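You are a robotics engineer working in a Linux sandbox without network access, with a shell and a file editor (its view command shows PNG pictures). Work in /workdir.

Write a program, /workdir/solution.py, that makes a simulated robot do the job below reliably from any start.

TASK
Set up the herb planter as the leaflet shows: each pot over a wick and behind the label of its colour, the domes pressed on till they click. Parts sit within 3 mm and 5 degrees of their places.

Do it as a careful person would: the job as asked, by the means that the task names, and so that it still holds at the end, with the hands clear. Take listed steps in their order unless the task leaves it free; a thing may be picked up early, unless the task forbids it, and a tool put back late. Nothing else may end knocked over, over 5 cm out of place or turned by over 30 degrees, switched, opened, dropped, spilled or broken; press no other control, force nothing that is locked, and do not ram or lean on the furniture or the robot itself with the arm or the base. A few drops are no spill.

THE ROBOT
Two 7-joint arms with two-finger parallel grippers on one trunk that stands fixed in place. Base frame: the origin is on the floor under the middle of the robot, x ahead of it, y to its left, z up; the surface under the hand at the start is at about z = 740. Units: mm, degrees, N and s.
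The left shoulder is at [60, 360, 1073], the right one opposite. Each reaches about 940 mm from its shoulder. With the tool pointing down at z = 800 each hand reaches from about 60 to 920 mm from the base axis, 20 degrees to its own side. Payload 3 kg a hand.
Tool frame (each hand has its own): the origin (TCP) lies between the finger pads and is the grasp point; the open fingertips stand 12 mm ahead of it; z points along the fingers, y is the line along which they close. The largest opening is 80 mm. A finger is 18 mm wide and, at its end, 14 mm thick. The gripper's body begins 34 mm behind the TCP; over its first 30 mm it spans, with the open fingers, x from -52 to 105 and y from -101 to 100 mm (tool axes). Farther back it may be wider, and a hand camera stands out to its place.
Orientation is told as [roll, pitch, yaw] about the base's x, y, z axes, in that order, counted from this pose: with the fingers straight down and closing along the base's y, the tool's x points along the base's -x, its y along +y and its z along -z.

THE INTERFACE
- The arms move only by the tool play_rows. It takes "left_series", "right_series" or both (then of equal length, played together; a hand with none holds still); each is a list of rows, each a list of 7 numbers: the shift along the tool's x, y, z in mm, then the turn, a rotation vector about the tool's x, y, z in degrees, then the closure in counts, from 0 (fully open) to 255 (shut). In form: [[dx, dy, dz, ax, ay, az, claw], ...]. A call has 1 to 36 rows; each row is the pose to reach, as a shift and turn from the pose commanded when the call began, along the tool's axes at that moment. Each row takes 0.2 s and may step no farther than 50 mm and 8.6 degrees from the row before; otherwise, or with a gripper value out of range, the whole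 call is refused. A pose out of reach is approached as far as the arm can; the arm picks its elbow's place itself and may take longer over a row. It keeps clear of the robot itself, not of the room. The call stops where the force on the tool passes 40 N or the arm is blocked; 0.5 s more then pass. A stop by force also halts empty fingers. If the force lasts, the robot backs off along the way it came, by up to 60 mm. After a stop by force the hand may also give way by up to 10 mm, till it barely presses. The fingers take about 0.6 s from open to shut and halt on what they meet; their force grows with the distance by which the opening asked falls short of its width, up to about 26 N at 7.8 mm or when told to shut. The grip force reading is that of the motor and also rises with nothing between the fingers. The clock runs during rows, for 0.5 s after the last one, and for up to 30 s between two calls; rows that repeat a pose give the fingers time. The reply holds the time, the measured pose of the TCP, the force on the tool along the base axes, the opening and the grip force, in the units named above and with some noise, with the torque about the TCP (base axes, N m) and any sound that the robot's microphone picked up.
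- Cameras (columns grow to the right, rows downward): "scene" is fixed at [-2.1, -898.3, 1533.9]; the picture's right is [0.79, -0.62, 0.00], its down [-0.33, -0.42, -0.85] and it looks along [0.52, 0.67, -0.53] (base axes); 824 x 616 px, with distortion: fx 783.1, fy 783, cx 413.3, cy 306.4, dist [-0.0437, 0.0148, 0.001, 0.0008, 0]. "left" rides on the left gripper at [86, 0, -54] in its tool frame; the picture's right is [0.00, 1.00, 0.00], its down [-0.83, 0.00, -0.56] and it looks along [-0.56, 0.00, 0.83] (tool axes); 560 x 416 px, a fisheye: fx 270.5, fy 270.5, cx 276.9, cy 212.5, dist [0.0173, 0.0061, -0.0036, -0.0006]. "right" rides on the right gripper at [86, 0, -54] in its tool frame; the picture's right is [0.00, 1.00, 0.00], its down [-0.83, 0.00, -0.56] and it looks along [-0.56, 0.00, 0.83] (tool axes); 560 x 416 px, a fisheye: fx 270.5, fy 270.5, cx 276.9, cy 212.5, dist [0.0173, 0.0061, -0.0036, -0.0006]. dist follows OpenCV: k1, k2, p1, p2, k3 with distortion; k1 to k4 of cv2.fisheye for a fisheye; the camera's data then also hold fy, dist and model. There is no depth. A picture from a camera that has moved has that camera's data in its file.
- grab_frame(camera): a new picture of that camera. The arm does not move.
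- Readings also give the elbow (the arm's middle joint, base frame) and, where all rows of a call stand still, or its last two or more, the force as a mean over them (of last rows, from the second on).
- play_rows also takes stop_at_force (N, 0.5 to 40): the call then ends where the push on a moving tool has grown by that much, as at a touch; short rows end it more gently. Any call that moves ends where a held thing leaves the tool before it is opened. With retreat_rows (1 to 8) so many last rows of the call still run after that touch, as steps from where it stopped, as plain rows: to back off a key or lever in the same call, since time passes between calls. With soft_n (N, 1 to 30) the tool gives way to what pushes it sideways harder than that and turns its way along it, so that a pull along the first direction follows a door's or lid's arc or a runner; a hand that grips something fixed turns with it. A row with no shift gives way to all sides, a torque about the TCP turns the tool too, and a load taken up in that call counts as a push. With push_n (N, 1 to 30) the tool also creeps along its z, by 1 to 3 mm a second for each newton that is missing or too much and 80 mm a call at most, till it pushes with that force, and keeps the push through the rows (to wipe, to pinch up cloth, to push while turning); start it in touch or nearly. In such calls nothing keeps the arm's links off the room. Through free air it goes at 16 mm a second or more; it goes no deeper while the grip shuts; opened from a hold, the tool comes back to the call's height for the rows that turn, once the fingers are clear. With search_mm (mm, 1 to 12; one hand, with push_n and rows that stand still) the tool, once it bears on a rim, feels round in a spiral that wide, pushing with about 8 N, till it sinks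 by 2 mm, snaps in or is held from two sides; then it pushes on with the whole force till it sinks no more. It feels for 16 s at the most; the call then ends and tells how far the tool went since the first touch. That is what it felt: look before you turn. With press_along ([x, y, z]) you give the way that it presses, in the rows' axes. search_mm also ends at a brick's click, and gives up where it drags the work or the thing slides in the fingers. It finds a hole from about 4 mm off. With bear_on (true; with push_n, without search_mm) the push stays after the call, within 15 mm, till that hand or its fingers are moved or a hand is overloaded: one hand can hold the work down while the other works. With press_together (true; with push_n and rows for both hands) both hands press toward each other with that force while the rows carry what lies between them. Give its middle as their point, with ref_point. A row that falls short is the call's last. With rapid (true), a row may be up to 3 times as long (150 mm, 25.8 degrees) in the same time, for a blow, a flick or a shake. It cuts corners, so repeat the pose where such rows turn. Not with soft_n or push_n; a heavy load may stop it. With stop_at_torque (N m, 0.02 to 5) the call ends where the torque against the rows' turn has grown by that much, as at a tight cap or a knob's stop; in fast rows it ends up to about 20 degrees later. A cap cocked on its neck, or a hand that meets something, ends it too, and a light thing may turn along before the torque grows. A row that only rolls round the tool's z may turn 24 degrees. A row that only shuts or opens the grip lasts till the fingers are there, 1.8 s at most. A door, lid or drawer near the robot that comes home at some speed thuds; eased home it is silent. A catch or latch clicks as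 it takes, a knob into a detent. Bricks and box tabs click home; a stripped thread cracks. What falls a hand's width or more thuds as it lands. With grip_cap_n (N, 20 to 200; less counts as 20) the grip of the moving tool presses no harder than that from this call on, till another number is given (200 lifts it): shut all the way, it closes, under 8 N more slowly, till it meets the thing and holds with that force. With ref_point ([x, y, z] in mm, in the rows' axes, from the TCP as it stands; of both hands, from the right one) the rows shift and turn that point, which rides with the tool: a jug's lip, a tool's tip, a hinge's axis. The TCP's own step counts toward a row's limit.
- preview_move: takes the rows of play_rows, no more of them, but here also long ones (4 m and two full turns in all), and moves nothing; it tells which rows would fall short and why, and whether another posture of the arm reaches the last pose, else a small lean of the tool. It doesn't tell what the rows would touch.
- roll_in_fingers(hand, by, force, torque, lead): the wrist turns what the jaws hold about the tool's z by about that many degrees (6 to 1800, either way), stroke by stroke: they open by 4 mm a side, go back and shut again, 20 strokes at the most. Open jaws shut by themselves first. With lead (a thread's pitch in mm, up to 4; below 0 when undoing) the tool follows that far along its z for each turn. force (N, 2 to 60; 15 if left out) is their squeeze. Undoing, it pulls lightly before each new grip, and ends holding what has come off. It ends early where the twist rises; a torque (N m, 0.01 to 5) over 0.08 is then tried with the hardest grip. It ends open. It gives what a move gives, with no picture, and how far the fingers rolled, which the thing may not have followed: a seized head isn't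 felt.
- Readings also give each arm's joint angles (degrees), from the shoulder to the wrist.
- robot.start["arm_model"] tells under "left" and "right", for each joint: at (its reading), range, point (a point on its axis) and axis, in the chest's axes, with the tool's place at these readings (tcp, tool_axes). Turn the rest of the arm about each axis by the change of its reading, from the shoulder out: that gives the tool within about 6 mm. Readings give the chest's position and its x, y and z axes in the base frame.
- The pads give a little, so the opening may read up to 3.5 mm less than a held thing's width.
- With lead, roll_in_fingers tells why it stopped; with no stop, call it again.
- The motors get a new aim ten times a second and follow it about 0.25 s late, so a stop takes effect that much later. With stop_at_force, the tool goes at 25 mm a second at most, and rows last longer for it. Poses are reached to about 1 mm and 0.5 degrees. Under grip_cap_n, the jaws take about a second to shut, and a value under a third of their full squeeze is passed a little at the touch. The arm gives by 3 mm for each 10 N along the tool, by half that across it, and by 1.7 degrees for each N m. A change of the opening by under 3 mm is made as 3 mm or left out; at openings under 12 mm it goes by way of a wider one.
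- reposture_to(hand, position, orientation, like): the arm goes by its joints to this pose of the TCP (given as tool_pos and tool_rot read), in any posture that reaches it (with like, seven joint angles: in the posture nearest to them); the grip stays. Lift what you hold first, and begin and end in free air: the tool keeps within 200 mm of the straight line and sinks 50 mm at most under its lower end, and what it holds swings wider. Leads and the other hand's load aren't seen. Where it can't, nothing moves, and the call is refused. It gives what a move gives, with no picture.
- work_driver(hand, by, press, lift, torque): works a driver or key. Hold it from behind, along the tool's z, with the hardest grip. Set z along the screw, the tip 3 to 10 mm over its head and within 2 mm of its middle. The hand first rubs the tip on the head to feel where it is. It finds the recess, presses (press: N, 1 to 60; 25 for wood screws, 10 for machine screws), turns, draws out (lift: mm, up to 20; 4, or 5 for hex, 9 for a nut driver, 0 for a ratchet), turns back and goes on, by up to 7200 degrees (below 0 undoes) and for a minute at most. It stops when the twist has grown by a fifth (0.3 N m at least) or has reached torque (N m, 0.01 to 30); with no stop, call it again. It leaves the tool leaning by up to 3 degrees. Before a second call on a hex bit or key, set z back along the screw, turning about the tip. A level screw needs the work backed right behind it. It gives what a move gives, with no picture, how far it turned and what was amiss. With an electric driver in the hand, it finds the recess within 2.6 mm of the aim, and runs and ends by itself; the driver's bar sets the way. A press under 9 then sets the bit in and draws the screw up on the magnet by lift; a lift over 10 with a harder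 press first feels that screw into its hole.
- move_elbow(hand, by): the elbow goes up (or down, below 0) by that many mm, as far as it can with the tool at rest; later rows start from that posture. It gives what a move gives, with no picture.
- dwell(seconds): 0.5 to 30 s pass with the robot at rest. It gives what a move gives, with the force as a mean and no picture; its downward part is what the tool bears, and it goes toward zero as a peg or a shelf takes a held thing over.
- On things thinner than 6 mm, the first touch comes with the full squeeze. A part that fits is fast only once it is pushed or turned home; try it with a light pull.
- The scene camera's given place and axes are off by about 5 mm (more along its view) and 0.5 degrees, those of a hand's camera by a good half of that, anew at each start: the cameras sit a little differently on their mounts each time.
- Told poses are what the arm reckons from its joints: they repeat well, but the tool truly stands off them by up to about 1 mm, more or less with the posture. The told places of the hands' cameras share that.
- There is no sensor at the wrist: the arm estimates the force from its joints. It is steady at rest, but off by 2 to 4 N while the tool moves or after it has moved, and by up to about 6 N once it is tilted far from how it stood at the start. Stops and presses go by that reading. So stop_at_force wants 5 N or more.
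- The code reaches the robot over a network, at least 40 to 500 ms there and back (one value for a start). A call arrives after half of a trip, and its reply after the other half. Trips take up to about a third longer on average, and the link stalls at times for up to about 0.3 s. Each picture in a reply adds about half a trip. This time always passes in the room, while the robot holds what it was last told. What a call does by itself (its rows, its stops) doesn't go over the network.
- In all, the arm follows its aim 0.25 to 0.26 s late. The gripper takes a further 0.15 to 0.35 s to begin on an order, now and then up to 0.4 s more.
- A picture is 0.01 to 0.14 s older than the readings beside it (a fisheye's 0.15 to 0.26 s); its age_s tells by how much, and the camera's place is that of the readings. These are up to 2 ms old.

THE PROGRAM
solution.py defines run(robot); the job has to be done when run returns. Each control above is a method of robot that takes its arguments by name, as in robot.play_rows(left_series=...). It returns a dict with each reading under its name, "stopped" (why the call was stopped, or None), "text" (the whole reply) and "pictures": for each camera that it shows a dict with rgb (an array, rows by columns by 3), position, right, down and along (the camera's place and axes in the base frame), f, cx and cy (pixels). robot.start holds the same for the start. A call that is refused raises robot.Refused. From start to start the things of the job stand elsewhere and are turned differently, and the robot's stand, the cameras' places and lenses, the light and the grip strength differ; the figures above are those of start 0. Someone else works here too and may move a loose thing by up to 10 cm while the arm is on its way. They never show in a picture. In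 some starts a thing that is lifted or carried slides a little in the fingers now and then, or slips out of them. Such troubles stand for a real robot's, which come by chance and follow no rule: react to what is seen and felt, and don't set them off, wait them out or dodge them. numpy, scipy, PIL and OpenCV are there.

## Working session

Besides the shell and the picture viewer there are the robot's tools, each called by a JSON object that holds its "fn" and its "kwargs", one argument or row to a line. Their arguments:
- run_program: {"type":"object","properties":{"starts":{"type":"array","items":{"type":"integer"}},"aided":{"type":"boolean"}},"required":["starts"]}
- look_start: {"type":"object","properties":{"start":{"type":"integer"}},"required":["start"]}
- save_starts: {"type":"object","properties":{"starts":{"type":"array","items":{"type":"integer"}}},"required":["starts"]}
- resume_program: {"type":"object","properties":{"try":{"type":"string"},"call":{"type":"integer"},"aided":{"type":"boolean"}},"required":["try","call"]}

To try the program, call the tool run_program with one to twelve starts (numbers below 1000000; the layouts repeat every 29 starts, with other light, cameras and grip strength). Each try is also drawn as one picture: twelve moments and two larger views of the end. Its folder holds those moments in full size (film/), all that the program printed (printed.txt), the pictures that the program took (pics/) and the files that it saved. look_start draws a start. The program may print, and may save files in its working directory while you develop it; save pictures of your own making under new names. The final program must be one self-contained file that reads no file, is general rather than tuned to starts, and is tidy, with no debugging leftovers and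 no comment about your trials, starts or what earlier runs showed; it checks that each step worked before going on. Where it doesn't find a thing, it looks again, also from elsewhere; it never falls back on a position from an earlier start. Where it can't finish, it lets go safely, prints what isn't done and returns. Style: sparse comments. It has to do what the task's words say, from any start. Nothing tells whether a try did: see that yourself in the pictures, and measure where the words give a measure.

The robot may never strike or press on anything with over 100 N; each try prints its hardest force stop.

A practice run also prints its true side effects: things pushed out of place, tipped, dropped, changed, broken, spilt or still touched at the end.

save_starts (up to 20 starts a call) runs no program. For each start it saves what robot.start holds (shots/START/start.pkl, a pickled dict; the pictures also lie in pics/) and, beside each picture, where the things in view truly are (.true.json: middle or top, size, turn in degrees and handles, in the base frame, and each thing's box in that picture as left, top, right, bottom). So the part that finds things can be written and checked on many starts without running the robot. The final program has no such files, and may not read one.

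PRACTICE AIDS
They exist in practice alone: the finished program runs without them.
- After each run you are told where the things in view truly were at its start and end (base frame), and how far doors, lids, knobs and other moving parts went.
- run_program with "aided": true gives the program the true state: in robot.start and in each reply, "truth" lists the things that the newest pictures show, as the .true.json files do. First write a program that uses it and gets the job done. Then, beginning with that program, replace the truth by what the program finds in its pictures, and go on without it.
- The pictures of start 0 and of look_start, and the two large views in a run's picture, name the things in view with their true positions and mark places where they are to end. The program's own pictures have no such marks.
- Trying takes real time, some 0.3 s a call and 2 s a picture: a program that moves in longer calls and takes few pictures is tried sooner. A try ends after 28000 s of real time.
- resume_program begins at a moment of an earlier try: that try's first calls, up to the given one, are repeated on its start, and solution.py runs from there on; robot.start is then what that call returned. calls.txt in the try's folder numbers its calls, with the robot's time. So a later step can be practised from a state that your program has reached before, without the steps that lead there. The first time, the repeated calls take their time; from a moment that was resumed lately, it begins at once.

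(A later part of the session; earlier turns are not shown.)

```bash
cd /workdir/dev/src; cat 10_model.py
```

```text
"""Sets up the herb planter in the leaflet's order: wicks, deck, pots, domes, labels, float.

Lengths are in mm, angles in degrees. Poses are 4 x 4 matrices. A hand's frame lies along
the base's axes when its fingers point down; a thing's frame has its origin at its foot.
"""
from contextlib import suppress
from dataclasses import dataclass, replace
from itertools import chain, product

import cv2
import numpy as np
from numpy.linalg import inv, norm
from scipy.ndimage import gaussian_filter1d
from scipy.optimize import least_squares
from scipy.spatial.transform import Rotation

UP = np.array([0.0, 0.0, 1.0])


# ---------------------------------------------------------------- poses and solids

def pose(x=0, y=0, z=0, yaw=0, lean=0, roll=0):
    m = np.eye(4)
    m[:3, :3] = Rotation.from_euler("xyz", [roll, -lean, yaw], degrees=True).as_matrix()
    m[:3, 3] = x, y, z
    return m


def coords(m):
    roll, pitch, yaw = Rotation.from_matrix(m[:3, :3]).as_euler("xyz", degrees=True)
    return np.array([*m[:3, 3], yaw, -pitch, roll])


def nudge(step):
    """The pose made of a shift and a rotation vector."""
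    m = pose(*step[:3])
    m[:3, :3] = Rotation.from_rotvec(step[3:], degrees=True).as_matrix()
    return m


def step_of(m):
    return np.r_[m[:3, 3], Rotation.from_matrix(m[:3, :3]).as_rotvec(degrees=True)]


def carry(m, points):
    return points @ m[:3, :3].T + m[:3, 3]


def raised(m, height):
    return pose(z=height) @ m


def angle(a, b):
    return np.degrees(np.arccos(np.clip(a @ b, -1, 1)))


def spread(low, high, pitch):
    return np.linspace(low, high, int(np.ceil((high - low) / pitch)) + 1)


def midpoints(length, pitch):
    count = max(2, int(length / pitch))
    return (np.arange(count)[:, None] + 0.5) / count


def stacked(pairs):
    return [np.vstack(column) for column in zip(*pairs)]


class Solid:
    """Solids with a tone are matched in pictures, "plain" ones only hide, "glass" ones do neither."""

    def distance(self, points):
        result = self.bulk(points)
        for cut in self.cuts:
            result = np.maximum(result, -cut.bulk(points))
        return result

    def edges(self, eye, pitch):
        """Points on the edges seen from eye, with tangents that have the solid on their left."""
        found = self.outline(eye, pitch)
        for cut in self.cuts if eye[2] > self.high else ():
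            points, tangents = cut.rim(self.high, pitch)
            found.append((points, -tangents))
        return stacked(found)


class Round(Solid):
    """An upright cylinder or cut cone."""

    def __init__(self, radius, low, high, tone=None, top=None, at=(0, 0), cuts=()):
        self.radii, self.at = (radius, top or radius), np.array([*at, 0.0])
        self.low, self.high, self.tone, self.cuts = low, high, tone, cuts

    def bulk(self, p):
        radius = np.interp(p[..., 2], (self.low, self.high), self.radii)
        side = np.hypot(p[..., 0] - self.at[0], p[..., 1] - self.at[1]) - radius
        end = np.maximum(self.low - p[..., 2], p[..., 2] - self.high)
        return np.where((side > 0) & (end > 0), np.hypot(side, end), np.maximum(side, end))

    def rim(self, z, pitch):
        radius = np.interp(z, (self.low, self.high), self.radii)
        turn = 2 * np.pi * midpoints(max(2 * np.pi * radius, 12 * pitch), pitch)
        out = np.hstack([np.cos(turn), np.sin(turn), 0 * turn])
        return self.at + z * UP + radius * out, np.cross(UP, out)

    def skin(self, pitch):
        return np.vstack([self.rim(z, pitch)[0] for z in spread(self.low, self.high, pitch)])

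    def outline(self, eye, pitch):
        slope = (self.radii[1] - self.radii[0]) / (self.high - self.low)
        found = []
        for z, facing in ((self.low, -1), (self.high, 1)):
            points, tangents = self.rim(z, pitch)
            cap = np.sign(facing * (eye[2] - z))
            keep = cap * ((eye - points) * (np.cross(tangents, UP) - slope * UP)).sum(1) < 0
            found.append((points[keep], cap * facing * tangents[keep]))
        sight = eye - self.at
        ratio = (self.radii[0] + slope * (sight[2] - self.low)) / (norm(sight[:2]) + 1e-9)
        for way in (-1, 1) if abs(ratio) < 1 else ():
            turn = np.arctan2(sight[1], sight[0]) + way * np.arccos(ratio)
            out = np.array([np.cos(turn), np.sin(turn), 0])
            run = (self.high - self.low) * (UP + slope * out)
            points = self.at + self.low * UP + self.radii[0] * out + midpoints(norm(run), pitch) * run
            found.append((points, np.tile(way * run / norm(run), (len(points), 1))))
        return found


class Box(Solid):
    """Each of x, y and z is a pair of bounds or half a width."""
    FACES = np.vstack([np.eye(3), -np.eye(3)])

    def __init__(self, x, y, z, tone=None, cuts=()):
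        self.bounds = np.array([b if np.ndim(b) else (-b, b) for b in (x, y, z)], float)
        self.middle, self.half = self.bounds.mean(1), np.ptp(self.bounds, axis=1) / 2
        self.high, self.tone, self.cuts = self.bounds[2, 1], tone, cuts

    def bulk(self, p):
        out = np.abs(p - self.middle) - self.half
        return norm(np.maximum(out, 0), axis=-1) + np.minimum(out.max(-1), 0)

    def skin(self, pitch):
        grid = np.stack(np.meshgrid(*(spread(*b, pitch) for b in self.bounds)), -1).reshape(-1, 3)
        return grid[self.bulk(grid) > -1e-6]

    def edge(self, seen, hidden, pitch):
        along = np.cross(seen, hidden)
        run = (np.abs(along) @ self.half) * along
        points = self.middle + (seen + hidden) * self.half + (2 * midpoints(2 * norm(run), pitch) - 1) * run
        return points, np.tile(along, (len(points), 1))

    def rim(self, z, pitch):
        points, tangents = stacked(self.edge(UP, side, pitch) for side in self.FACES if not side[2])
        return points + (z - self.high) * UP, tangents

    def outline(self, eye, pitch):
        seen = self.FACES @ (eye - self.middle) > np.abs(self.FACES) @ self.half
        return [self.edge(a, b, pitch) for a in self.FACES[seen] for b in self.FACES[~seen] if not a @ b]


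@dataclass
class Grip:
    point: tuple
    width: float    # opening while it holds
    opening: float  # opening on approach


@dataclass
class Shape:
    solids: list
    grips: tuple = ()
    lying: float = 0     # its tilt when it lies on its side
    spins: bool = False  # round about its z

    def __post_init__(self):
        self.skin = np.vstack([solid.skin(8) for solid in self.solids])
        self.hull = Box(*np.stack([self.skin.min(0), self.skin.max(0)], 1))

    def distance(self, points, through=None):
        return np.min([solid.distance(points) for solid in self.solids if solid.tone != through], 0)


@dataclass(eq=False)
class Thing:
    kind: str
    shape: Shape
    colour: str = ""
    seat: "Seat" = None
    local: np.ndarray = None  # its pose in its seat, or in the base frame; none while it is lost

    def __str__(self):
        return f"{self.colour} {self.kind}".strip()

    @property
    def pose(self):
        return self.seat.pose @ self.local if self.seat else self.local

    @pose.setter
    def pose(self, place):
        self.local = inv(self.seat.pose) @ place if self.seat else place

    def place(self, place, seat=None):
        self.seat = seat
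        self.pose = place

    def at(self, place):
        return replace(self, seat=None, local=place)

    @property
    def middle(self):
        return carry(self.pose, self.shape.hull.middle)

    @property
    def upright(self):
        return self.pose[2, 2] > 0.85

    def distance(self, points, horizon, through=None):
        local = carry(inv(self.pose), points)
        near = (np.abs(local - self.shape.hull.middle) < self.shape.hull.half + horizon).all(-1)
        result = np.full(near.shape, float(horizon))
        if near.any():
            result[near] = np.minimum(self.shape.distance(local[near], through), horizon)
        return result


@dataclass(eq=False)
class Seat:
    kind: str
    base: Thing
    offset: np.ndarray
    depth: float = 0  # how far a part enters it; none for a bare spot
    colour: str = ""

    def __str__(self):
        return f"{self.kind} of the {self.colour} row" if self.colour else self.kind

    @property
    def pose(self):
        return self.base.pose @ self.offset

    def takes(self, part):
        return part.kind == self.kind and part.colour in ("", self.colour)


# ---------------------------------------------------------------- the kit

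TABLE = 740
ROWS = {"orange": 95, "blue": 20, "yellow": -55}
ROW_X, SLOT_X, FLOAT_AT = 15, -38, (15, -116)
BOARD_HEIGHT, RIM_HEIGHT, DECK_HEIGHT, LIP_HEIGHT = 11, 60, 14.8, 6.9
WICK_HOLDERS = [(35, y) for y in (205, 267, 329)]
LABEL_HOLDERS = [(35, y) for y in (-200, -272, -344)]
FLOAT_HOLDER = (-60, -320)

BOARD = Shape([Box((-220, 80), 400, (-BOARD_HEIGHT, 0), "plain")]
              + [Round(10, 0, 18, "pale", at=at, cuts=[Round(5.4, 0, 99, at=at)]) for at in WICK_HOLDERS]
              + [Box((x - 8, x + 8), (y - 20, y + 20), (0, 25), "pale", [Box((x - 2.3, x + 2.3), (y - 7.6, y + 7.6), 99)])
                 for x, y in LABEL_HOLDERS]
              + [Round(11.4, 0, 25, "pale", at=FLOAT_HOLDER, cuts=[Round(6.5, 0, 99, at=FLOAT_HOLDER)])])
TROUGH = Shape([Box(54.7, 144.7, (3.5, RIM_HEIGHT - 0.4), "white", [Box(50.2, 140.4, (5, 99))])]
               + [Round(10.6, 5, 22.2, "green", at=(ROW_X, y)) for y in ROWS.values()])
LEAFLET = Shape([Box((0, 0.2), 210, (0, 297), "white"), Box((-0.2, 0), (-190, -3), (12, 83), "oak"),
                 Box((1, 170), 210, (0, 297), "glass")])
DECK_CUTS = ([Round(26.3, -20, 99, at=(ROW_X, y)) for y in ROWS.values()] + [Round(6.5, -20, 99, at=FLOAT_AT)]
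             + [Box((SLOT_X - 2.3, SLOT_X + 2.3), (y - 7.6, y + 7.6), (-20, 99)) for y in ROWS.values()])
DECK = Shape([Box(54.8, 144.8, (LIP_HEIGHT + 0.3, DECK_HEIGHT), "oak", DECK_CUTS),
              Box(50, 140, (0, LIP_HEIGHT), "plain", DECK_CUTS)],
             [Grip((ROW_X, -17.5, 18), 22, 34)])
WICK = Shape([Round(5, 1.2, 53.8, "white"), Round(3, 0, 55, "glass")],
             [Grip((0, 0, 47), 10, 30)], lying=90, spins=True)
POTS = {colour: Shape([Round(19.8, 0, 42, colour, top=25), Round(28.9, 42, 58, colour),
                       Round(23.8, 58, 64, colour, top=22.5, cuts=[Round(20.2, 63, 99)]), Round(16, 64, 86, "plain")],
                      [Grip((0, 0, 59), 57, 72)], lying=77, spins=True) for colour in ROWS}
DOME = Shape([Round(28.2, 0.5, 1.7, "moss", cuts=[Round(23.4, -9, 99)]), Round(27, 0, 30, "glass"),
              Round(27, 30, 44, "glass", top=14), Round(6.7, 44.5, 57.7, "green")],
             [Grip((0, 0, 59), 13, 36)], lying=90, spins=True)
LABELS = {colour: Shape([Box(1.8, 17.8, (22, 46), colour), Box(1.8, 6.7, (6, 22), colour), Box(1.8, 2.2, (0, 6), colour)],
                        [Grip((0, 0, 41), 35.5, 50)], lying=90) for colour in ROWS}
FLOAT = Shape([Round(6.1, 2, 50, "pale"), Round(10.8, 50, 64, "green"), Round(3.3, 64, 80.6, "red"),
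               Round(3, 0, 82, "glass")],
              [Grip((0, 0, 66.5), 21, 38), Grip((0, 0, 37), 11.5, 26), Grip((0, 0, 20), 11.5, 26)], lying=84, spins=True)


def hand_boxes(opening):
    """The fingers, then the gripper's body, its camera and the wrist, in the hand's frame."""
    inner = opening / 2
    fingers = [Box(9, sorted((way * (inner + near), way * (inner + far))), z)
               for way in (-1, 1) for near, far, z in ((0, 14, (-12, 8)), (0, 20, (8, 21)), (4, 26, (21, 34)))]
    return fingers + [Box(19, 102, (34, 60)), Box(28, 102, (60, 100)), Box((19, 53), 21, (45, 88)),
                      Box((-111, -75), 14, (47, 86)), Box((-75, -28), 8, (62, 86)), Box(48, 48, (100, 250))]


def hand_skin(opening):
    boxes = hand_boxes(opening)
    return np.vstack([box.skin(pitch) for box, pitch in zip(boxes, [7] * 6 + [9, 16, 11, 10, 16, 32])])
```

```bash
cd /workdir/dev/src; cat 20_vision.py 30_arm.py
```

```text
# ---------------------------------------------------------------- seeing

# Bounds of hue and the least saturation.
HUES = {"orange": (2, 21, 0.42), "red": (-15, 14, 0.45), "yellow": (38, 62, 0.44), "blue": (207, 236, 0.4),
        "green": (95, 170, 0.2), "oak": (19, 31, 0.38)}
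TONES = [*HUES, "pale", "white", "moss"]


def ramp(value, width):
    return np.clip(0.5 + value / width, 0, 1)


class View:
    """One picture of a hand's camera."""

    def __init__(self, picture, arm):
        self.arm, self.hand, self.picture = arm, arm.pose, picture
        self.told = pose(*picture["position"])
        self.told[:3, :3] = np.array([picture["right"], picture["down"], picture["along"]]).T
        self.free = self.unmasked(arm.gap)
        self.develop()

    def develop(self):
        self.rgb = self.picture["rgb"] * np.float32(self.arm.balance / 255)
        smooth = cv2.GaussianBlur(self.rgb, (0, 0), 0.8)
        self.shade = np.log(smooth + 0.08)
        hue, saturation, value = cv2.split(cv2.cvtColor(smooth, cv2.COLOR_RGB2HSV))
        tones = [ramp((high - low) / 2 - np.abs((hue - (low + high) / 2 + 180) % 360 - 180), 8)
                 * ramp(saturation - least, least * 0.6) * ramp(value - 0.05, 0.04) for low, high, least in HUES.values()]
        pale = ramp(0.27 - saturation, 0.15) * ramp(value - 0.07, 0.06)
        white = pale * ramp(smooth[..., 0] / (smooth[..., 2] + 1e-3) - 0.91, 0.12)
        dark = ramp((cv2.GaussianBlur(self.shade, (0, 0), 4) - self.shade).mean(2) - 0.03, 0.06)
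        moss = np.maximum(tones[TONES.index("green")], dark * pale)  # green, or a grey line behind glass
        self.tones = np.dstack(tones + [pale, white, moss])

    @property
    def camera(self):
        return self.told @ self.arm.lens

    def project(self, points):
        p, lens = carry(inv(self.camera), points), self.picture
        radius = np.hypot(p[..., 0], p[..., 1]) + 1e-9
        theta = np.minimum(np.arctan2(radius, p[..., 2]), 1.5)
        scale = theta * np.polyval([*lens["dist"][3::-1], 1], theta ** 2) / radius
        return np.stack([lens["f"] * scale * p[..., 0] + lens["cx"], lens["fy"] * scale * p[..., 1] + lens["cy"]], -1)

    def unmasked(self, opening):
        """The pixels that show neither the hand nor the lens's border."""
        height, width = self.picture["rgb"].shape[:2]
        rows, columns = np.indices((height, width))
        mask = np.uint8(np.hypot(columns - self.picture["cx"], rows - self.picture["cy"]) > 1.07 * self.picture["f"])
        mask[int(0.86 * height):] = mask[0] = mask[:, 0] = mask[:, -1] = 1
        for box in hand_boxes(opening)[:6]:
            corners = self.project(carry(self.hand, box.skin(50)))
            cv2.fillConvexPoly(mask, cv2.convexHull(np.int32(np.round(corners))), 1)
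        return cv2.dilate(mask, np.ones((9, 9), np.uint8)) == 0

    def index(self, pixels):
        column, row = np.moveaxis(np.rint(pixels).astype(int), -1, 0)
        return row.clip(0, self.free.shape[0] - 1), column.clip(0, self.free.shape[1] - 1)

    def unhidden(self, points, things, margin=2):
        sight = self.camera[:3, 3] - points
        steps = np.arange(1.5, 150, 2.5)
        rays = points[:, None] + steps[:, None] * (sight / norm(sight, axis=1)[:, None])[:, None]
        passed = steps > norm(sight, axis=1)[:, None] - 10
        keep = self.free[self.index(self.project(points))]
        for thing in things:
            clear = thing.distance(rays[keep], 3, "glass") > np.minimum(0.08 * steps - 0.3, margin) - 0.2
            keep[keep] = (clear | passed[keep]).all(1)
        return keep

    def shows(self, thing, others):
        """Whether most of the thing is in sight."""
        skin = carry(raised(thing.pose, 1), thing.shape.skin)
        return self.unhidden(skin[::len(skin) // 60 + 1], others).mean() > 0.6

    def edges(self, thing, others):
        """The edges that ought to show: points in the thing's frame, outward normals in the picture, tones, axes."""
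        eye = carry(inv(thing.pose), self.camera[:3, 3])
        pitch = np.clip(norm(thing.shape.hull.half) / 14, 2, 4)
        found = []
        for solid in thing.shape.solids:
            if solid.tone in TONES:
                points, tangents = solid.edges(eye, pitch)
                alike = [other for other in thing.shape.solids if other is not solid and other.tone == solid.tone]
                keep = np.all([other.bulk(points) > 0.1 for other in alike] + [np.ones(len(points), bool)], 0)
                found.append((points[keep], tangents[keep], np.full((keep.sum(), 1), TONES.index(solid.tone))))
        points, tangents, tones = stacked(found)
        world = carry(thing.pose, points)
        pixels = self.project(world)
        run = self.project(carry(thing.pose, points + 0.1 * tangents)) - pixels
        normals = run[:, ::-1] * [-1, 1] / (norm(run, axis=1)[:, None] + 1e-9)
        keep = self.unhidden(world, [thing], 0)
        keep[keep] = self.unhidden(world[keep], others)
        return points[keep], normals[keep], tones[keep, 0], np.abs(tangents[keep]).argmax(1)

    def evidence(self, pixels, normals, tones, span):
        """How much each pixel looks like an edge with the given tone inside."""
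        inner, outer = self.index(pixels - span * normals), self.index(pixels + span * normals)
        contrast = norm(self.shade[inner] - self.shade[outer], axis=-1)
        match = self.tones[(*inner, tones)] * (1 - 0.6 * self.tones[(*outer, tones)])
        return contrast / (contrast + 0.2) * (0.2 + 0.8 * match) * self.free[inner]

    def measure(self, pixels, normals, tones, reach):
        """The nearest fitting edge along each normal, and a weight for it."""
        steps = np.arange(-reach - 1, reach + 1.01, 0.25)
        line = pixels[:, None] + steps[:, None] * normals[:, None]
        profile = cv2.remap(self.rgb, line.astype(np.float32), None, cv2.INTER_CUBIC)
        slope = 4 * norm(gaussian_filter1d(profile, 2.5, axis=1, order=1, mode="nearest"), axis=2)
        strength = slope / (profile.mean(2) + 0.15)
        match = self.tones[(*self.index(line - 1.7 * normals[:, None]), tones[:, None])]
        peak = (slope > np.roll(slope, 1, 1)) & (slope >= np.roll(slope, -1, 1)) & (np.abs(steps) <= reach)
        merit = peak * strength / (strength + 0.15) * (0.25 + 0.75 * match)
        best = (merit * np.exp(-0.5 * (steps / reach) ** 2)).argmax(1).clip(1, len(steps) - 2)
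        each = np.arange(len(best))
        a, b, c = (slope[each, best + k] for k in (-1, 0, 1))
        offset = steps[best] + 0.25 * np.clip(0.5 * (a - c) / np.minimum(a - 2 * b + c, -1e-9), -1, 1)
        return pixels + offset[:, None] * normals, merit[each, best]

    def flattened(self, tone, height, xs, ys):
        """The tone as it would lie on a level plane."""
        pixels = self.project(np.dstack([*np.meshgrid(xs, ys, indexing="ij"), np.full((len(xs), len(ys)), height)]))
        at = self.index(pixels)
        return np.float32(self.tones[(*at, TONES.index(tone))] * self.free[at])


def settle(view, thing, others, reach, axes=np.eye(3)[:2]):
    """Shifts the thing along two axes to where its outline matches best; returns the match and that pose."""
    points, normals, tones, _ = view.edges(thing, others)
    if len(points) < 12:
        return 0, thing.pose
    pick = slice(None, None, len(points) // 150 + 1)
    world = carry(thing.pose, points[pick])
    pixel = np.median(norm(world - view.camera[:3, 3], axis=1)) / view.picture["f"]
    pitch = max(1.6 * pixel, reach / 18)
    steps = spread(-reach, reach, pitch)
    shifts = np.dstack(np.meshgrid(steps, steps)).reshape(-1, 2) @ axes
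    span = max(2, 0.7 * pitch / pixel)
    score = view.evidence(view.project(world + shifts[:, None]), normals[pick], tones[pick], span).mean(1)
    best = (score * (1 - 0.1 * (norm(shifts, axis=1) / reach) ** 2)).argmax()
    return score[best], pose(*shifts[best]) @ thing.pose


@dataclass
class Guess:
    """A thing whose pose is open by sigma along and about the axes of frame."""
    thing: Thing
    frame: np.ndarray
    sigma: tuple
    within: float = np.inf  # only edges so near to the frame's z axis count


def adjust(views, guesses, others, lens=None, reaches=(3.5, 2, 1.5)):
    """Fits the guesses' poses, and the lens of the arm given as lens, to the edges in the views.

    Returns the poorest match, from 0 to 1, of any of the things in any view that shows it.
    """
    starts = [guess.thing.pose for guess in guesses]
    sigma = np.concatenate([guess.sigma for guess in guesses] + [[3, 3, 3, 0.4, 0.4, 0.4]] * bool(lens) + [[0.2]])
    first_lens = lens and lens.lens

    def apply(x):
        steps = x[:-1].reshape(-1, 6)
        for guess, start, step in zip(guesses, starts, steps):
            guess.thing.pose = guess.frame @ nudge(step) @ inv(guess.frame) @ start
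        if lens:
            lens.lens = first_lens @ nudge(steps[-1])

    def misses(view, thing, points, normals, found, *_):
        return ((view.project(carry(thing.pose, points)) - found) * normals).sum(1)

    def residuals(z):
        apply(z * sigma)
        errors = [(misses(*mark) + z[-1] * sigma[-1], mark[-2]) for mark in marks]
        return np.concatenate([z] + [np.sign(e) * np.sqrt(w * np.log1p((e / 0.4) ** 2)) for e, w in errors])

    def match(mark):
        """Edges of each tone and direction count alike, however many they are."""
        weights, groups = mark[-2:]
        each = np.minimum(2 * weights, 1) * np.exp(-0.5 * (misses(*mark) / 0.9) ** 2)
        return np.average(each, weights=1 / np.maximum(np.bincount(groups)[groups], 12))

    z, everything = np.zeros(len(sigma)), others + [guess.thing for guess in guesses]
    for reach in reaches:
        marks = []
        for view, guess in product(views, guesses):
            thing = guess.thing
            edges = view.edges(thing, [other for other in everything if other is not thing])
            near = norm(carry(inv(guess.frame) @ thing.pose, edges[0])[:, :2], axis=1) < guess.within
            points, normals, tones, axes = (column[near] for column in edges)
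            if len(points) >= 16:
                found, weights = view.measure(view.project(carry(thing.pose, points)), normals, tones, reach)
                marks.append((view, thing, points, normals, found, weights, 3 * tones + axes))
        z = least_squares(residuals, z, max_nfev=12, xtol=1e-3, ftol=1e-3).x
        apply(z * sigma)
    return min(map(match, marks), default=0)


def sightings(view, thing, rest, yaws, region, count):
    """Poses, out of the rest pose turned and shifted across the region, at which the thing's tones show best."""
    pitch = 2.0
    xs, ys = (np.arange(low, high, pitch) for low, high in region)
    half = int((norm(thing.shape.skin - thing.shape.hull.middle, axis=1).max() + 14) / pitch)
    cells = pitch * np.arange(-half, half + 1)
    rest = pose(*-thing.at(rest).middle[:2]) @ rest
    heights = carry(rest, thing.shape.skin)[:, 2]
    levels = np.arange(heights.min() + 0.7, heights.max(), 2.5)
    grid = carry(inv(rest), np.stack(np.meshgrid(cells, cells, levels, indexing="ij"), -1))
    solids = [solid for solid in thing.shape.solids if solid.tone != "glass"]
    tops = np.array([np.where(solid.distance(grid) < 0, levels, -np.inf).max(-1) for solid in solids])
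    owner = np.where(np.isfinite(tops.max(0)), tops.argmax(0), -1)
    layers = []
    for k, solid in enumerate(solids):
        inside = owner == k
        if solid.tone in TONES and inside.sum() > 4:
            alike = np.isin(owner, [j for j, other in enumerate(solids) if other.tone == solid.tone])
            around = (cv2.dilate(np.uint8(inside), np.ones((9, 9), np.uint8)) > 0) & ~alike
            height = np.median(tops[k][inside]) if rest[2, 2] > 0.85 else thing.at(rest).middle[2]
            kernel = np.float32(inside / inside.sum() - around / max(around.sum(), 1))
            layers.append((view.flattened(solid.tone, height, xs, ys), kernel))
    turns = [cv2.getRotationMatrix2D((half, half), float(yaw), 1) for yaw in yaws]
    scores = np.array([np.mean([cv2.filter2D(layer, -1, cv2.warpAffine(kernel, turn, kernel.shape))
                                for layer, kernel in layers], 0) for turn in turns])
    found = []
    while len(found) < count and scores.max() > 0.1:
        k, i, j = np.unravel_index(scores.argmax(), scores.shape)
        found.append(pose(xs[i], ys[j], yaw=yaws[k]) @ rest)
        scores[:, max(i - 10, 0):i + 11, max(j - 10, 0):j + 11] = -1
    return found


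# ---------------------------------------------------------------- moving the arms

class Trouble(Exception):
    """A step did not work; it may be tried anew."""


class Arm:
    TOOL_AXES = np.array([-1, 1, -1] * 2)
    REACH = 704

    def __init__(self, robot, name):
        self.robot, self.name = robot, name
        self.side = 1 if name == "left" else -1
        self.shoulder = np.add(robot.start["chest position"], [60, 360 * self.side, 0])
        self.opening = 80
        self.lens, self.balance = np.eye(4), np.ones(3)
        self.load = self.hold = self.width = None
        self.clicked = self.slipped = False
        self.read(robot.start)
        self.aim = self.pose

    def read(self, reply):
        roll, pitch, yaw = reply[self.name + "_tool_rot"]
        self.pose = pose(*reply[self.name + "_tool_pos"], yaw, -pitch, roll)
        self.gap = reply[self.name + "_opening"]
        self.stopped = reply["stopped"] or ""
        self.slipped |= "left the tool" in self.stopped
        self.clicked |= any(sound in str(reply.get("heard")) for sound in ("snap", "click"))

    @property
    def holds(self):
        return self.load is not None and not self.slipped and abs(self.gap - self.width) < 4

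    def stretch(self, m):
        """Distance from the shoulder to the wrist."""
        flange = m[:3, 3] + 207 * m[:3, 2] - self.shoulder
        along = flange @ m[:3, 2]
        return np.hypot(along, norm(flange - along * m[:3, 2]) - 88)

    def bearing(self, m):
        return np.degrees(np.arctan2(*(m[:3, 3] - self.shoulder)[1::-1]))

    def twist(self, m):
        """The hand's yaw against the arm's bearing, within the wrist's travel."""
        middle = -45 * self.side
        return (np.degrees(np.arctan2(-m[0, 1], m[1, 1])) - self.bearing(m) - middle + 180) % 360 + middle - 180

    def between(self, start, goal, pace, turn=7):
        """Evenly spaced poses after start, up to goal, that turn the way the wrist can."""
        a, b = coords(start), coords(goal)
        for c, m in ((a, start), (b, goal)):
            c[3] += 360 * round((self.bearing(m) + self.twist(m) - c[3]) / 360)
        count = int(max(norm((b - a)[:3]) / pace, norm((b - a)[3:]) / turn)) + 1
        return [pose(*(a + (b - a) * k / count)) for k in range(1, count + 1)]

    def rows(self, path):
        claw = round((80 - self.opening) * 255 / 80)
        return {self.name + "_series": [[*map(float, step_of(inv(self.aim) @ m) * self.TOOL_AXES), claw] for m in path]}

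    def play(self, path, touch=None):
        """Follows the path, up to a touch of that force if one is given; tells whether it ran to its end."""
        options = {"stop_at_force": touch} if touch else {}
        for k in range(0, len(path), 22):
            leg = path[k:k + 22]
            try:
                self.read(self.robot.play_rows(**self.rows(leg), **options))
            except self.robot.Refused as refusal:
                raise Trouble(f"a move was refused ({refusal})") from refusal
            miss = np.zeros(6) if touch else step_of(inv(leg[-1]) @ self.pose)
            if self.stopped or norm(miss[:3]) > 6 or norm(miss[3:]) > 3:
                self.aim = self.pose
                return False
            # Rows count from the pose last commanded, which is only known through the readings.
            self.aim = leg[-1] @ nudge(0.6 * miss)
        return True

    def go(self, goal, pace=40, touch=None):
        return self.play(self.between(self.aim, goal, pace) + [goal], touch)

    def set_opening(self, opening):
        self.opening = opening
        self.play([self.aim] * 3, touch=40)
```

```bash
cd /workdir/dev/src; cat 35_scene.py 40_plan.py
```

```text
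# ---------------------------------------------------------------- knowing where things are

FOUND, STILL_THERE = 0.55, 0.42  # the least match for a thing that is sought, and for one that is expected


def resting(shape, tilt):
    """The pose of a shape that rests on z = 0 with that tilt."""
    tipped = pose(lean=-tilt)
    return raised(tipped, -carry(tipped, shape.skin)[:, 2].min())


class Scene:
    def __init__(self, robot):
        self.robot = robot
        self.arms = [Arm(robot, "left"), Arm(robot, "right")]
        self.trough, self.board = Thing("trough", TROUGH), Thing("board", BOARD)
        self.leaflet, self.deck = Thing("leaflet", LEAFLET), Thing("deck", DECK)
        pots = {colour: Thing("pot", POTS[colour], colour) for colour in ROWS}
        self.parts = [*(Thing("wick", WICK) for _ in ROWS), self.deck, *pots.values(),
                      *(Thing("dome", DOME) for _ in ROWS),
                      *(Thing("label", LABELS[colour], colour) for colour in ROWS), Thing("float", FLOAT)]
        self.holders = [*(Seat("wick", self.board, pose(*at), 18) for at in WICK_HOLDERS),
                        *(Seat("label", self.board, pose(*at, 3), 22) for at in LABEL_HOLDERS),
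                        Seat("float", self.board, pose(*FLOAT_HOLDER), 25)]
        rows = list(ROWS.items())
        self.seats = [*(Seat("wick", self.trough, pose(ROW_X, y, 6), 16, c) for c, y in rows[::-1]),
                      Seat("deck", self.trough, pose(z=RIM_HEIGHT - LIP_HEIGHT), LIP_HEIGHT),
                      *(Seat("pot", self.deck, pose(ROW_X, y, DECK_HEIGHT - 42), 42, c) for c, y in rows[::-1]),
                      *(Seat("dome", pots[c], pose(z=58), 6, c) for c in ROWS),
                      *(Seat("label", self.deck, pose(SLOT_X, y, DECK_HEIGHT - 22), 22, c) for c, y in rows),
                      Seat("float", self.deck, pose(*FLOAT_AT, DECK_HEIGHT - 50), 50)]
        self.visited, self.pressed = set(self.holders), set()
        self.last_seen = None  # where a part was lost

    @property
    def level(self):
        return self.board.pose[2, 3]

    @property
    def lost(self):
        return [part for part in self.parts if part.pose is None]

    def lose(self, part):
        self.last_seen = part.middle
        part.place(None)

    def others(self, *leave):
        things = [self.board, self.trough, self.leaflet, *self.parts]
        return [thing for thing in things if thing.pose is not None and thing not in leave]

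    def loose(self, *leave):
        return [part for part in self.parts if part.pose is not None and not part.seat and part not in leave]

    def occupant(self, seat):
        return next((part for part in self.parts if part.seat is seat), None)

    def floor(self, point):
        off_board = self.board.distance(np.array([[*point[:2], self.level - 1]]), 9)[0] > 6
        return self.level - BOARD_HEIGHT * off_board

    def look(self, arm):
        if arm.load:
            arm.load.pose = arm.pose @ arm.hold
        return View(self.robot.grab_frame(camera=arm.name)["pictures"][arm.name], arm)

    def fit(self, view, thing, sigma, frame=None, within=np.inf, **options):
        frame = pose(*thing.middle) if frame is None else frame
        return adjust([view], [Guess(thing, frame, sigma, within)], self.others(thing), **options)

    def match_loose(self, view, thing, reach):
        """Fits a thing that stands or lies free, starting from its present pose."""
        thing.pose = settle(view, thing, self.others(thing), reach)[1]
        tilt = 1.5 if thing is self.deck else 0.1
        turn = 0.01 if thing.shape.spins and thing.upright else 8
        self.fit(view, thing, (5, 5, 6, tilt, tilt, turn), reaches=(5, 3, 2))
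        sink = carry(thing.pose, thing.shape.skin)[:, 2].min() - self.floor(thing.middle)
        sight = thing.middle - view.camera[:3, 3]
        thing.pose = pose(*sight * -sink / min(sight[2], -20)) @ thing.pose
        return self.fit(view, thing, (5, 5, 0.05, tilt, tilt, turn), reaches=(2.5, 1.5))

    def match_seated(self, view, thing):
        thing.pose = settle(view, thing, self.others(thing), 4)[1]
        tilt, turn = (0.5, 0.01) if thing.shape.spins else (0.2, 1)
        return self.fit(view, thing, (1.5, 1.5, 0.1, tilt, tilt, turn), thing.pose, reaches=(2.5, 2, 1.5))

    def confirm(self, view, thing):
        """Tells whether the thing is still there, and refines its pose."""
        before = thing.pose
        score = self.match_seated(view, thing) if thing.seat else self.match_loose(view, thing, 16)
        if score < STILL_THERE:
            thing.pose = before
        return score >= STILL_THERE

    def distinct(self, thing):
        """Whether the thing's pose leaves room for all that is already known."""
        core = carry(thing.pose, thing.shape.skin)
        return all(np.mean(other.distance(core, 3) < (2 if other.shape is thing.shape else -3)) < 0.25
                   for other in self.others(thing, thing.seat and thing.seat.base))

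    def best_of(self, thing, trials):
        """Leaves the thing where the best of the trials found it, else as it was; tells whether one did."""
        best = FOUND, thing.pose, thing.seat
        for score in trials:
            if score > best[0] and self.distinct(thing):
                best = score, thing.pose, thing.seat
                if score > 0.75:
                    break
        thing.place(*best[1:])
        return best[0] > FOUND

    def spot(self, view, part, lying=False):
        """Seeks a part in one view: in the seats of its kind and standing free, or else lying."""
        def trials():
            for seat in () if lying else self.holders + self.seats:
                if seat.kind == part.kind and seat in self.visited and self.occupant(seat) in (None, part):
                    part.place(seat.pose, seat)
                    yield self.match_seated(view, part)
            if part.shape.lying if lying else part.kind not in ("wick", "label"):
                x, y = self.board.pose[0, 3], view.hand[1, 3]
                yaws = [0] if part.shape.spins and not lying else range(0, 360, 3 if part is self.deck else 12)
                rest = raised(resting(part.shape, part.shape.lying * lying), self.level)
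                for place in sightings(view, part, rest, yaws, ((x - 330, x + 230), (y - 400, y + 400)), 6):
                    part.place(raised(place, self.floor(part.at(place).middle) - self.level))
                    if self.distinct(part) and view.shows(part, self.others(part)):
                        yield self.match_loose(view, part, 12) - 0.08 * lying
        return self.best_of(part, trials())

    def spot_trough(self, view):
        def trials():
            region = (350, 1000), (-450, 450)
            for self.trough.pose in sightings(view, self.trough, pose(z=self.level), range(-45, 46, 3), region, 4):
                self.trough.pose = settle(view, self.trough, [], 12)[1]
                yield self.fit(view, self.trough, (5, 5, 1, 0.01, 0.01, 3), reaches=(6, 3, 2))
        return self.best_of(self.trough, trials())

    def spot_leaflet(self, view):
        """Seeks the leaflet, which leans back behind the board."""
        def trials():
            starts = [self.board.pose @ pose(140, y, -BOARD_HEIGHT, yaw, -27)
                      for y in (-60, 60) for yaw in range(-21, 22, 3)]
            matches = [settle(view, self.leaflet.at(start), self.others(self.leaflet), 75) for start in starts]
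            for _, self.leaflet.pose in sorted(matches, key=lambda match: -match[0])[:3]:
                foot = pose(*self.leaflet.pose[:3, 3])
                yield self.fit(view, self.leaflet, (9, 9, 0.1, 0.01, 0.5, 3), foot, reaches=(7, 4, 2))
        return self.best_of(self.leaflet, trials())

    def balance(self, view):
        """Sets the camera's white by the trough."""
        at = view.index(view.project(carry(self.trough.pose, Box(45, 135, (59, 60)).skin(5))))
        if view.free[at].sum() > 100:
            white = np.median(view.picture["rgb"][at][view.free[at]], 0) + 1
            view.arm.balance = white.mean() / white
            view.develop()

    def calibrate(self, arm, views):
        """Finds how the camera sits on its hand from views of the trough and the deck."""
        guesses = [Guess(self.trough, self.trough.pose, (6, 6, 1, 0.1, 0.1, 1))]
        if self.deck.pose is not None:
            guesses.append(Guess(self.deck, self.deck.pose, (6, 6, 2, 0.5, 0.5, 1)))
        return adjust(views, guesses, [], lens=arm, reaches=(7, 4, 3, 2, 1.5)) > STILL_THERE

    def check_hold(self, view):
        """Measures how the part lies in the fingers."""
        arm, part = view.arm, view.arm.load
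        expected = part.pose
        slid = settle(view, part, self.others(part), 10, np.array([view.hand[:3, 1], view.hand[:3, 2]]))[1]
        if norm(slid - expected) > 2.5:
            part.pose = slid
        sigma = (0.7, 0.3, 0.5, 0.3, 1, 0.01 if part.shape.spins else 0.5)
        if self.fit(view, part, sigma, view.hand) < STILL_THERE:
            part.pose = expected
        arm.hold = inv(view.hand) @ part.pose

    def sight_seat(self, view, seat):
        """Refines the pose of what a seat belongs to; tells whether it is where it was."""
        base, before = seat.base, seat.base.pose
        turn, within = (0.5, np.inf) if seat.kind == "deck" else (0.05, 65)
        score = self.fit(view, base, (1.5, 1.5, 0.02, 0.01, 0.01, turn), seat.pose, within, reaches=(5, 3, 2))
        if score < STILL_THERE:
            base.pose = before
        return score >= STILL_THERE


# ---------------------------------------------------------------- choosing a hand and a grip

RELEASE = 9


@dataclass
class Plan:
    cost: float
    arm: Arm
    grip: Grip
    hand: np.ndarray  # in the part's frame
    goal: np.ndarray


def gaps(points, things, table, horizon):
    """Least distance from each set of points to each thing and to the table."""
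    found = [thing.distance(points, horizon).min(-1) for thing in things]
    return np.stack(found + [np.minimum(points[..., 2].min(-1) - table, horizon)], -1)


def crowding(hands, skin, things, table):
    points = np.einsum("kij,nj->kni", hands[:, :3, :3], skin) + hands[:, None, :3, 3]
    room = gaps(points, things, table, 14)
    return np.where(room.min(-1) < 1, np.inf, (((14 - room) / 6) ** 2).sum(-1))


def strain(arm, hand):
    stretch = max(arm.stretch(hand), arm.stretch(raised(hand, 100)))
    twist = arm.twist(hand)
    if stretch > arm.REACH or abs(twist + 45 * arm.side) > 150:
        return np.inf
    lean = angle(hand[:3, 2], UP)
    across = max(0, -arm.side * hand[1, 3] - 80)
    return (max(0, stretch - 660) / 25) ** 2 + (twist / 90) ** 2 + (lean / 25) ** 2 + (across / 80) ** 2


def plans(arms, part, start, goal, things, table):
    """Ways to take the part from start to goal with one grip, the best first."""
    shape, found = part.shape, []
    turns = np.array([pose(yaw=yaw) for yaw in range(0, 360, 10 if shape.spins else 180)])
    for grip in shape.grips:
        skins = hand_skin(grip.opening), hand_skin(grip.width + RELEASE)
        height = carry(start, np.array(grip.point))[2] - carry(start, shape.skin)[:, 2].min()
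        for lean in range(-135, 136, 5):
            # A part that lies flat is taken with the very corner of the fingertips.
            across, _, upward = pose(lean=lean)[0, :3]
            rise = max(0, 12 * abs(upward) + 9 * abs(across) + 2 - height)
            holds = pose(*grip.point) @ turns @ pose(np.sign(upward) * rise, lean=lean)
            ends = []
            for at in (start, goal):
                hands = at @ holds
                cost = np.full((len(arms), len(turns)), np.inf)
                for k in np.flatnonzero((np.abs(hands[:, 2, 1]) < 0.12) & (hands[:, 2, 2] > 0.57)):
                    cost[:, k] = [strain(arm, hands[k]) for arm in arms]
                ends.append((at, hands, cost))
            if np.isinf(sum(cost.min(1) for _, _, cost in ends)).all():
                continue
            for (at, hands, cost), skin in zip(ends, skins):
                able = np.isfinite(cost).any(0)
                cost[:, able] += crowding(hands[able], skin, things + [part.at(at)], table)
            for arm, picks, puts in zip(arms, ends[0][2], ends[1][2]):
                pick_twist, put_twist = ([arm.twist(hand) for hand in hands] for _, hands, _ in ends)
                total = picks[:, None] + puts + np.abs(np.subtract.outer(pick_twist, put_twist)) / 120
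                if not shape.spins:
                    total[~np.eye(len(turns), dtype=bool)] = np.inf
                i, j = np.unravel_index(total.argmin(), total.shape)
                if np.isfinite(total[i, j]):
                    found.append(Plan(total[i, j], arm, grip, holds[i], goal @ holds[j] @ inv(holds[i])))
    return sorted(found, key=lambda plan: plan.cost)
```

```bash
cd /workdir/dev/src; cat 50_job.py
```

```text
# ---------------------------------------------------------------- the job

def levelled(part):
    """The part's pose without the slight tilt of its seat or of a measurement."""
    return pose(*coords(part.pose)[:4]) if part.upright else part.pose


def hover_height(hand):
    """How far above its aim the hand must be for its camera to look down on it."""
    return 50 + 1.3 * max(0, coords(hand)[4])


class Job(Scene):

    # ------------------------------------------------------------ getting about

    def route(self, arm, goal):
        """Up, across and down, as low as is safe."""
        points, pace = hand_skin(arm.opening)[::2], 45
        if arm.load:
            points, pace = np.vstack([points, carry(arm.hold, arm.load.shape.skin[::2])]), 30
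        things, start = self.others(arm.load), arm.aim
        far = norm((goal - start)[:2, 3]) > 40
        for height in np.arange(min(start[2, 3], goal[2, 3], self.level + 280), self.level + 290, 12):
            first, last = (raised(m, max(0, height - m[2, 3])) for m in (start, goal))
            swept = np.array([carry(m, points) for m in [first] + arm.between(first, last, 15, 5)])
            if gaps(swept, things, self.level + 75 * far, 25).min() > 20 * far + 2:
                break
        up = arm.between(start, first, pace) + [first] if first[2, 3] > start[2, 3] else []
        down = [last] + arm.between(last, goal, pace * 0.7) if last[2, 3] > goal[2, 3] else []
        return up + arm.between(first, last, pace) + down + [goal]

    def travel(self, arm, goal):
        for other in self.arms:
            if other is not arm:
                self.park(other)
        if not arm.play(self.route(arm, goal)):
            raise Trouble(f"the {arm.name} hand did not get there ({arm.stopped or 'it fell short'})")

    def park(self, arm):
        spot = pose(*arm.shoulder[:2] + [430, 210 * arm.side], self.level + 270, 25 * arm.side)
        if norm((spot - arm.aim)[:3, 3]) > 30:
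            arm.play(self.route(arm, spot))

    def look_from(self, arm, x, y, height=250, twist=0, lean=0):
        """Takes a picture from that place over the board, or from as near to it as the arm reaches."""
        point = carry(self.board.pose, np.array([x, y, height]))
        while arm.stretch(station := pose(*point, arm.bearing(pose(*point)) + twist, lean)) > arm.REACH - 15:
            point[:2] += 0.02 * (arm.shoulder - point)[:2]
        self.travel(arm, station)
        return self.look(arm)

    # ------------------------------------------------------------ finding things

    def find_trough(self, views):
        more = (self.look_from(arm, x, 120 * arm.side, 300) for x in (-80, 60) for arm in self.arms)
        if not any(self.spot_trough(view) for view in chain(views, more)):
            raise Trouble("the trough is not to be seen")

    def find_board(self):
        """The trough marks the board's place; the leaflet is taken to stand close behind until it is seen."""
        self.board.pose = pose(650, 0, TABLE + BOARD_HEIGHT)
        self.find_trough(View(self.robot.start["pictures"][arm.name], arm) for arm in self.arms[::-1])
        self.board.pose = self.trough.pose
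        self.leaflet.pose = self.board.pose @ pose(105, 0, -BOARD_HEIGHT, lean=-27)

    def orient(self, arm):
        """Calibrates the arm's camera and, with it, finds the deck and the leaflet."""
        arm.lens = np.eye(4)
        views = [self.look_from(arm, -70, 60 * arm.side)]
        self.find_trough(views)
        self.balance(views[0])
        self.spot(views[0], self.deck)
        for x, y, height, twist, lean in ((-60, 90, 170, -45, 15), (-60, 20, 150, 80, -10), (-40, 0, 120, 25, -8)):
            views.append(self.look_from(arm, x, y * arm.side, height, twist * arm.side, lean))
        if not self.calibrate(arm, views):
            raise Trouble(f"the pictures of the {arm.name} camera do not agree")
        if norm((self.trough.pose - self.board.pose)[:3, 3]) < 15:
            self.board.pose = self.trough.pose
        self.spot_leaflet(views[0])

    def find(self):
        """Looks for the parts whose places are not known, from one place after another."""
        places = [(x, side * y) for x, y in ((-80, 280), (30, 300), (-170, 200), (-60, 30), (-60, 460)) for side in (-1, 1)]
        if self.last_seen is not None:
            places.insert(0, carry(inv(self.board.pose), self.last_seen)[:2] - [60, 0])
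        views = []
        for count, (x, y) in enumerate(places):
            if not self.lost:
                return
            views.append(self.look_from(self.arms[int(y < 0)], x, y))
            for part in self.lost:
                self.spot(views[-1], part)
            # A standing part can pass for another that lies, so lying ones are sought last.
            while views and (len(self.lost) == 1 or count >= 3):
                view = views.pop()
                for part in self.lost:
                    self.spot(view, part, lying=True)

    def watch(self, view, part):
        """Makes sure that the part and the loose things in sight are where they were."""
        for thing in [part] + [other for other in self.loose(part) if view.shows(other, self.others(other))]:
            before = thing.middle
            if self.confirm(view, thing):
                if norm(thing.middle - before) > 10:
                    raise Trouble(f"the {thing} has moved")
            elif self.spot(view, thing):
                raise Trouble(f"the {thing} has moved")
            elif thing is part:
                self.lose(part)
                raise Trouble(f"the {part} is not where it was")

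    # ------------------------------------------------------------ handling

    def pick(self, part, plan):
        arm = plan.arm
        arm.opening, arm.width = plan.grip.opening, plan.grip.width
        hand = levelled(part) @ plan.hand
        self.travel(arm, raised(hand, hover_height(hand)))
        self.watch(self.look(arm), part)
        arm.go(raised(levelled(part) @ plan.hand, 26), pace=15)
        self.watch(self.look(arm), part)
        hand = levelled(part) @ plan.hand
        arm.go(raised(hand, 20))
        arm.go(raised(hand, 0 if part.upright else -2.5), pace=5, touch=9)
        if arm.pose[2, 3] > hand[2, 3] + 3:
            raise Trouble(f"the hand met something on its way to the {part}")
        arm.set_opening(0)
        if abs(arm.gap - arm.width) > 3:
            raise Trouble(f"the fingers closed to {arm.gap} mm on the {part}")
        miss = step_of(inv(hand) @ arm.pose)
        arm.load, arm.hold = part, inv(plan.hand @ nudge(miss * [1, 0, 1, 0, 1, 0]))
        arm.slipped = arm.clicked = False
        self.pressed.discard(part.seat)
        part.place(part.pose)
        arm.play([raised(hand, z) for z in (1.5, 4, 8, 14, 22, 32, 44, 56, 64, 66, 66)])
        self.inspect_load(arm)

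    def inspect_load(self, arm):
        if not arm.holds:
            raise Trouble(f"the {arm.load} slipped out of the fingers")
        view = self.look(arm)
        self.check_hold(view)
        return view

    def put(self, arm, goal, seat):
        part, depth, offset = arm.load, seat.depth, inv(seat.pose) @ goal

        def hand(height):
            return raised(seat.pose @ offset @ inv(arm.hold), height)

        hover = depth + hover_height(hand(0)) - 15
        self.travel(arm, hand(hover))
        view = self.inspect_load(arm)
        if not self.sight_seat(view, seat) and seat.base is self.trough and self.spot_trough(view):
            self.travel(arm, hand(hover))
        self.visited.add(seat)
        heading = pose(yaw=coords(hand(0))[3])
        for forward, sideways in ((0, 0), (0, 0), (1.3, 0), (-1.3, 0), (0, 1.3), (0, -1.3), (2.6, 0), (-2.6, 0)):
            shift = pose(*carry(heading, np.array([forward, sideways, 0])))
            arm.go(hand(depth + 11), pace=10)
            self.sight_seat(self.inspect_load(arm), seat)
            arm.go(shift @ hand(depth + 6))
            if self.press(arm, shift @ hand(0), seat):
                part.place(seat.pose @ offset, seat if depth else None)
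                return self.let_go(arm)
        raise Trouble(f"the {part} does not go home")

    def press(self, arm, home, seat):
        """Pushes the load down, harder each time; tells whether it is home then."""
        clicks = seat.base.kind == "pot"
        # A loaded arm gives outward, which would shove the work.
        way = carry(pose(yaw=arm.bearing(home)), np.array([-0.08 * clicks, 0, -1]))
        for force in (14, 30, 38) if clicks else (8, 14, 22):
            arm.go(pose(*way * (force - 2) / 1.5) @ home, pace=3, touch=force)
            short = arm.pose[2, 3] - home[2, 3]
            seated = arm.clicked if clicks else short < (2 if seat.depth else 5)
            if seated or not arm.holds or short > seat.depth - 2.5:
                break
        arm.go(raised(home, short), touch=40)
        return seated and arm.holds

    def let_go(self, arm):
        arm.load = None
        arm.set_opening(min(80, arm.gap + RELEASE))
        arm.go(raised(arm.aim, hover_height(arm.aim)), pace=12)

    def recover(self, arm, start, origin):
        """Frees the hand after a mishap: what it still holds goes back to where it was, or at least down."""
        if arm.holds:
            with suppress(Trouble):
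                self.put(arm, start, origin)
        if arm.holds:
            arm.go(raised(arm.aim, self.level - arm.aim[2, 3]), pace=5, touch=8)
        if arm.load:
            arm.load.pose = arm.pose @ arm.hold
            self.lose(arm.load)
            arm.load = None
        if arm.opening == 0:
            arm.set_opening(min(80, max(arm.gap, arm.width) + RELEASE))
        arm.go(raised(arm.aim, max(0, self.level + 130 - arm.aim[2, 3])), pace=12)

    def move(self, part, plan, seat):
        start = levelled(part)
        origin = part.seat or Seat(part.kind, self.board, inv(self.board.pose) @ start)
        try:
            self.pick(part, plan)
            self.put(plan.arm, plan.goal, seat)
        except Trouble:
            self.recover(plan.arm, start, origin)
            raise

    # ------------------------------------------------------------ deciding what to do

    def plans(self, part, start, goal, without=None):
        return plans(self.arms, part, start, goal, self.others(part, without), self.level - BOARD_HEIGHT)

    def stopovers(self, part):
        """Free places to put a part for a while."""
        yield from (seat for seat in self.holders if seat.kind == part.kind and not self.occupant(seat))
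        rests = [np.eye(4)] if part.kind in ("deck", "pot", "dome") else []
        if not part.upright:
            lying = resting(part.shape, part.shape.lying)
            rests += [pose(yaw=yaw) @ pose(*-part.at(lying).middle[:2]) @ lying for yaw in range(0, 360, 45)]
        for y in (0, -80, 80, -200, 200, -300, 300):
            for x, rest in product((-150, -100), rests):
                spot = Seat(part.kind, self.board, pose(x, y) @ rest)
                skin = carry(raised(spot.pose, 13), part.shape.skin)
                if gaps(skin, self.others(part), -np.inf, 12).min() >= 12:
                    yield spot
        if part.kind in ("wick", "label"):
            yield from (seat for seat in self.seats if seat.kind == part.kind and not self.occupant(seat))

    def moves(self, parts, seat):
        """The next move towards filling the seat: straight there, else a neighbour aside, else by a stopover."""
        direct = [(part, plan, seat) for part in parts for plan in self.plans(part, levelled(part), seat.pose)[:1]]
        yield from sorted(direct, key=lambda move: move[1].cost)
        for part, other in product(parts, self.loose(*parts)):
            if norm(other.middle - part.middle) < 200 and self.plans(part, levelled(part), seat.pose, other):
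                for stop in self.stopovers(other):
                    if norm(stop.pose[:3, 3] - other.middle) > 50:
                        yield from ((other, plan, stop) for plan in self.plans(other, levelled(other), stop.pose)[:1])
        for part in parts:
            for stop in self.stopovers(part):
                if self.plans(part, stop.pose, seat.pose):
                    yield from ((part, plan, stop) for plan in self.plans(part, levelled(part), stop.pose)[:1])

    def done(self, seat):
        return seat in self.pressed and self.occupant(seat) is not None

    def fill(self, seat):
        for _ in range(5):
            self.find()
            if self.done(seat):
                return
            parts = [part for part in self.others() if seat.takes(part) and not self.done(part.seat)]
            parts = [part for part in parts if part.seat is seat] or parts
            part, plan, target = next(self.moves(parts, seat), (None, None, None))
            if not part:
                for part in parts:
                    self.lose(part)
                raise Trouble(f"no {seat.kind} can be brought to its place")
            self.move(part, plan, target)
            if target is seat:
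                self.pressed.add(seat)
            if not self.confirm(self.look(plan.arm), part):
                self.lose(part)
        raise Trouble(f"the {seat} is not in its place")

    def review(self):
        """Checks that the parts on top are all still in their seats."""
        views = [self.look_from(arm, -90, 40 * arm.side, 200) for arm in self.arms]
        for part in self.parts:
            if part.kind in ("dome", "label", "float") and not any(self.confirm(view, part) for view in views):
                self.lose(part)

    def insist(self, step, *arguments):
        for _ in range(5):
            try:
                return step(*arguments)
            except Trouble as trouble:
                print(f"Trying again: {trouble}")
        return step(*arguments)

    def run(self):
        try:
            self.insist(self.find_board)
            for arm in self.arms:
                self.insist(self.orient, arm)
            for _ in range(2):
                for seat in self.seats:
                    self.insist(self.fill, seat)
                self.insist(self.review)
                if not self.lost:
                    break
        except Trouble as trouble:
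            print(f"Giving up: {trouble}")
        for arm in self.arms:
            with suppress(Trouble):
                self.park(arm)
        left = [str(seat) for seat in self.seats if not self.done(seat)]
        print("Not done: " + ", ".join(left) if left else "The planter is set up.")


def run(robot):
    Job(robot).run()
```

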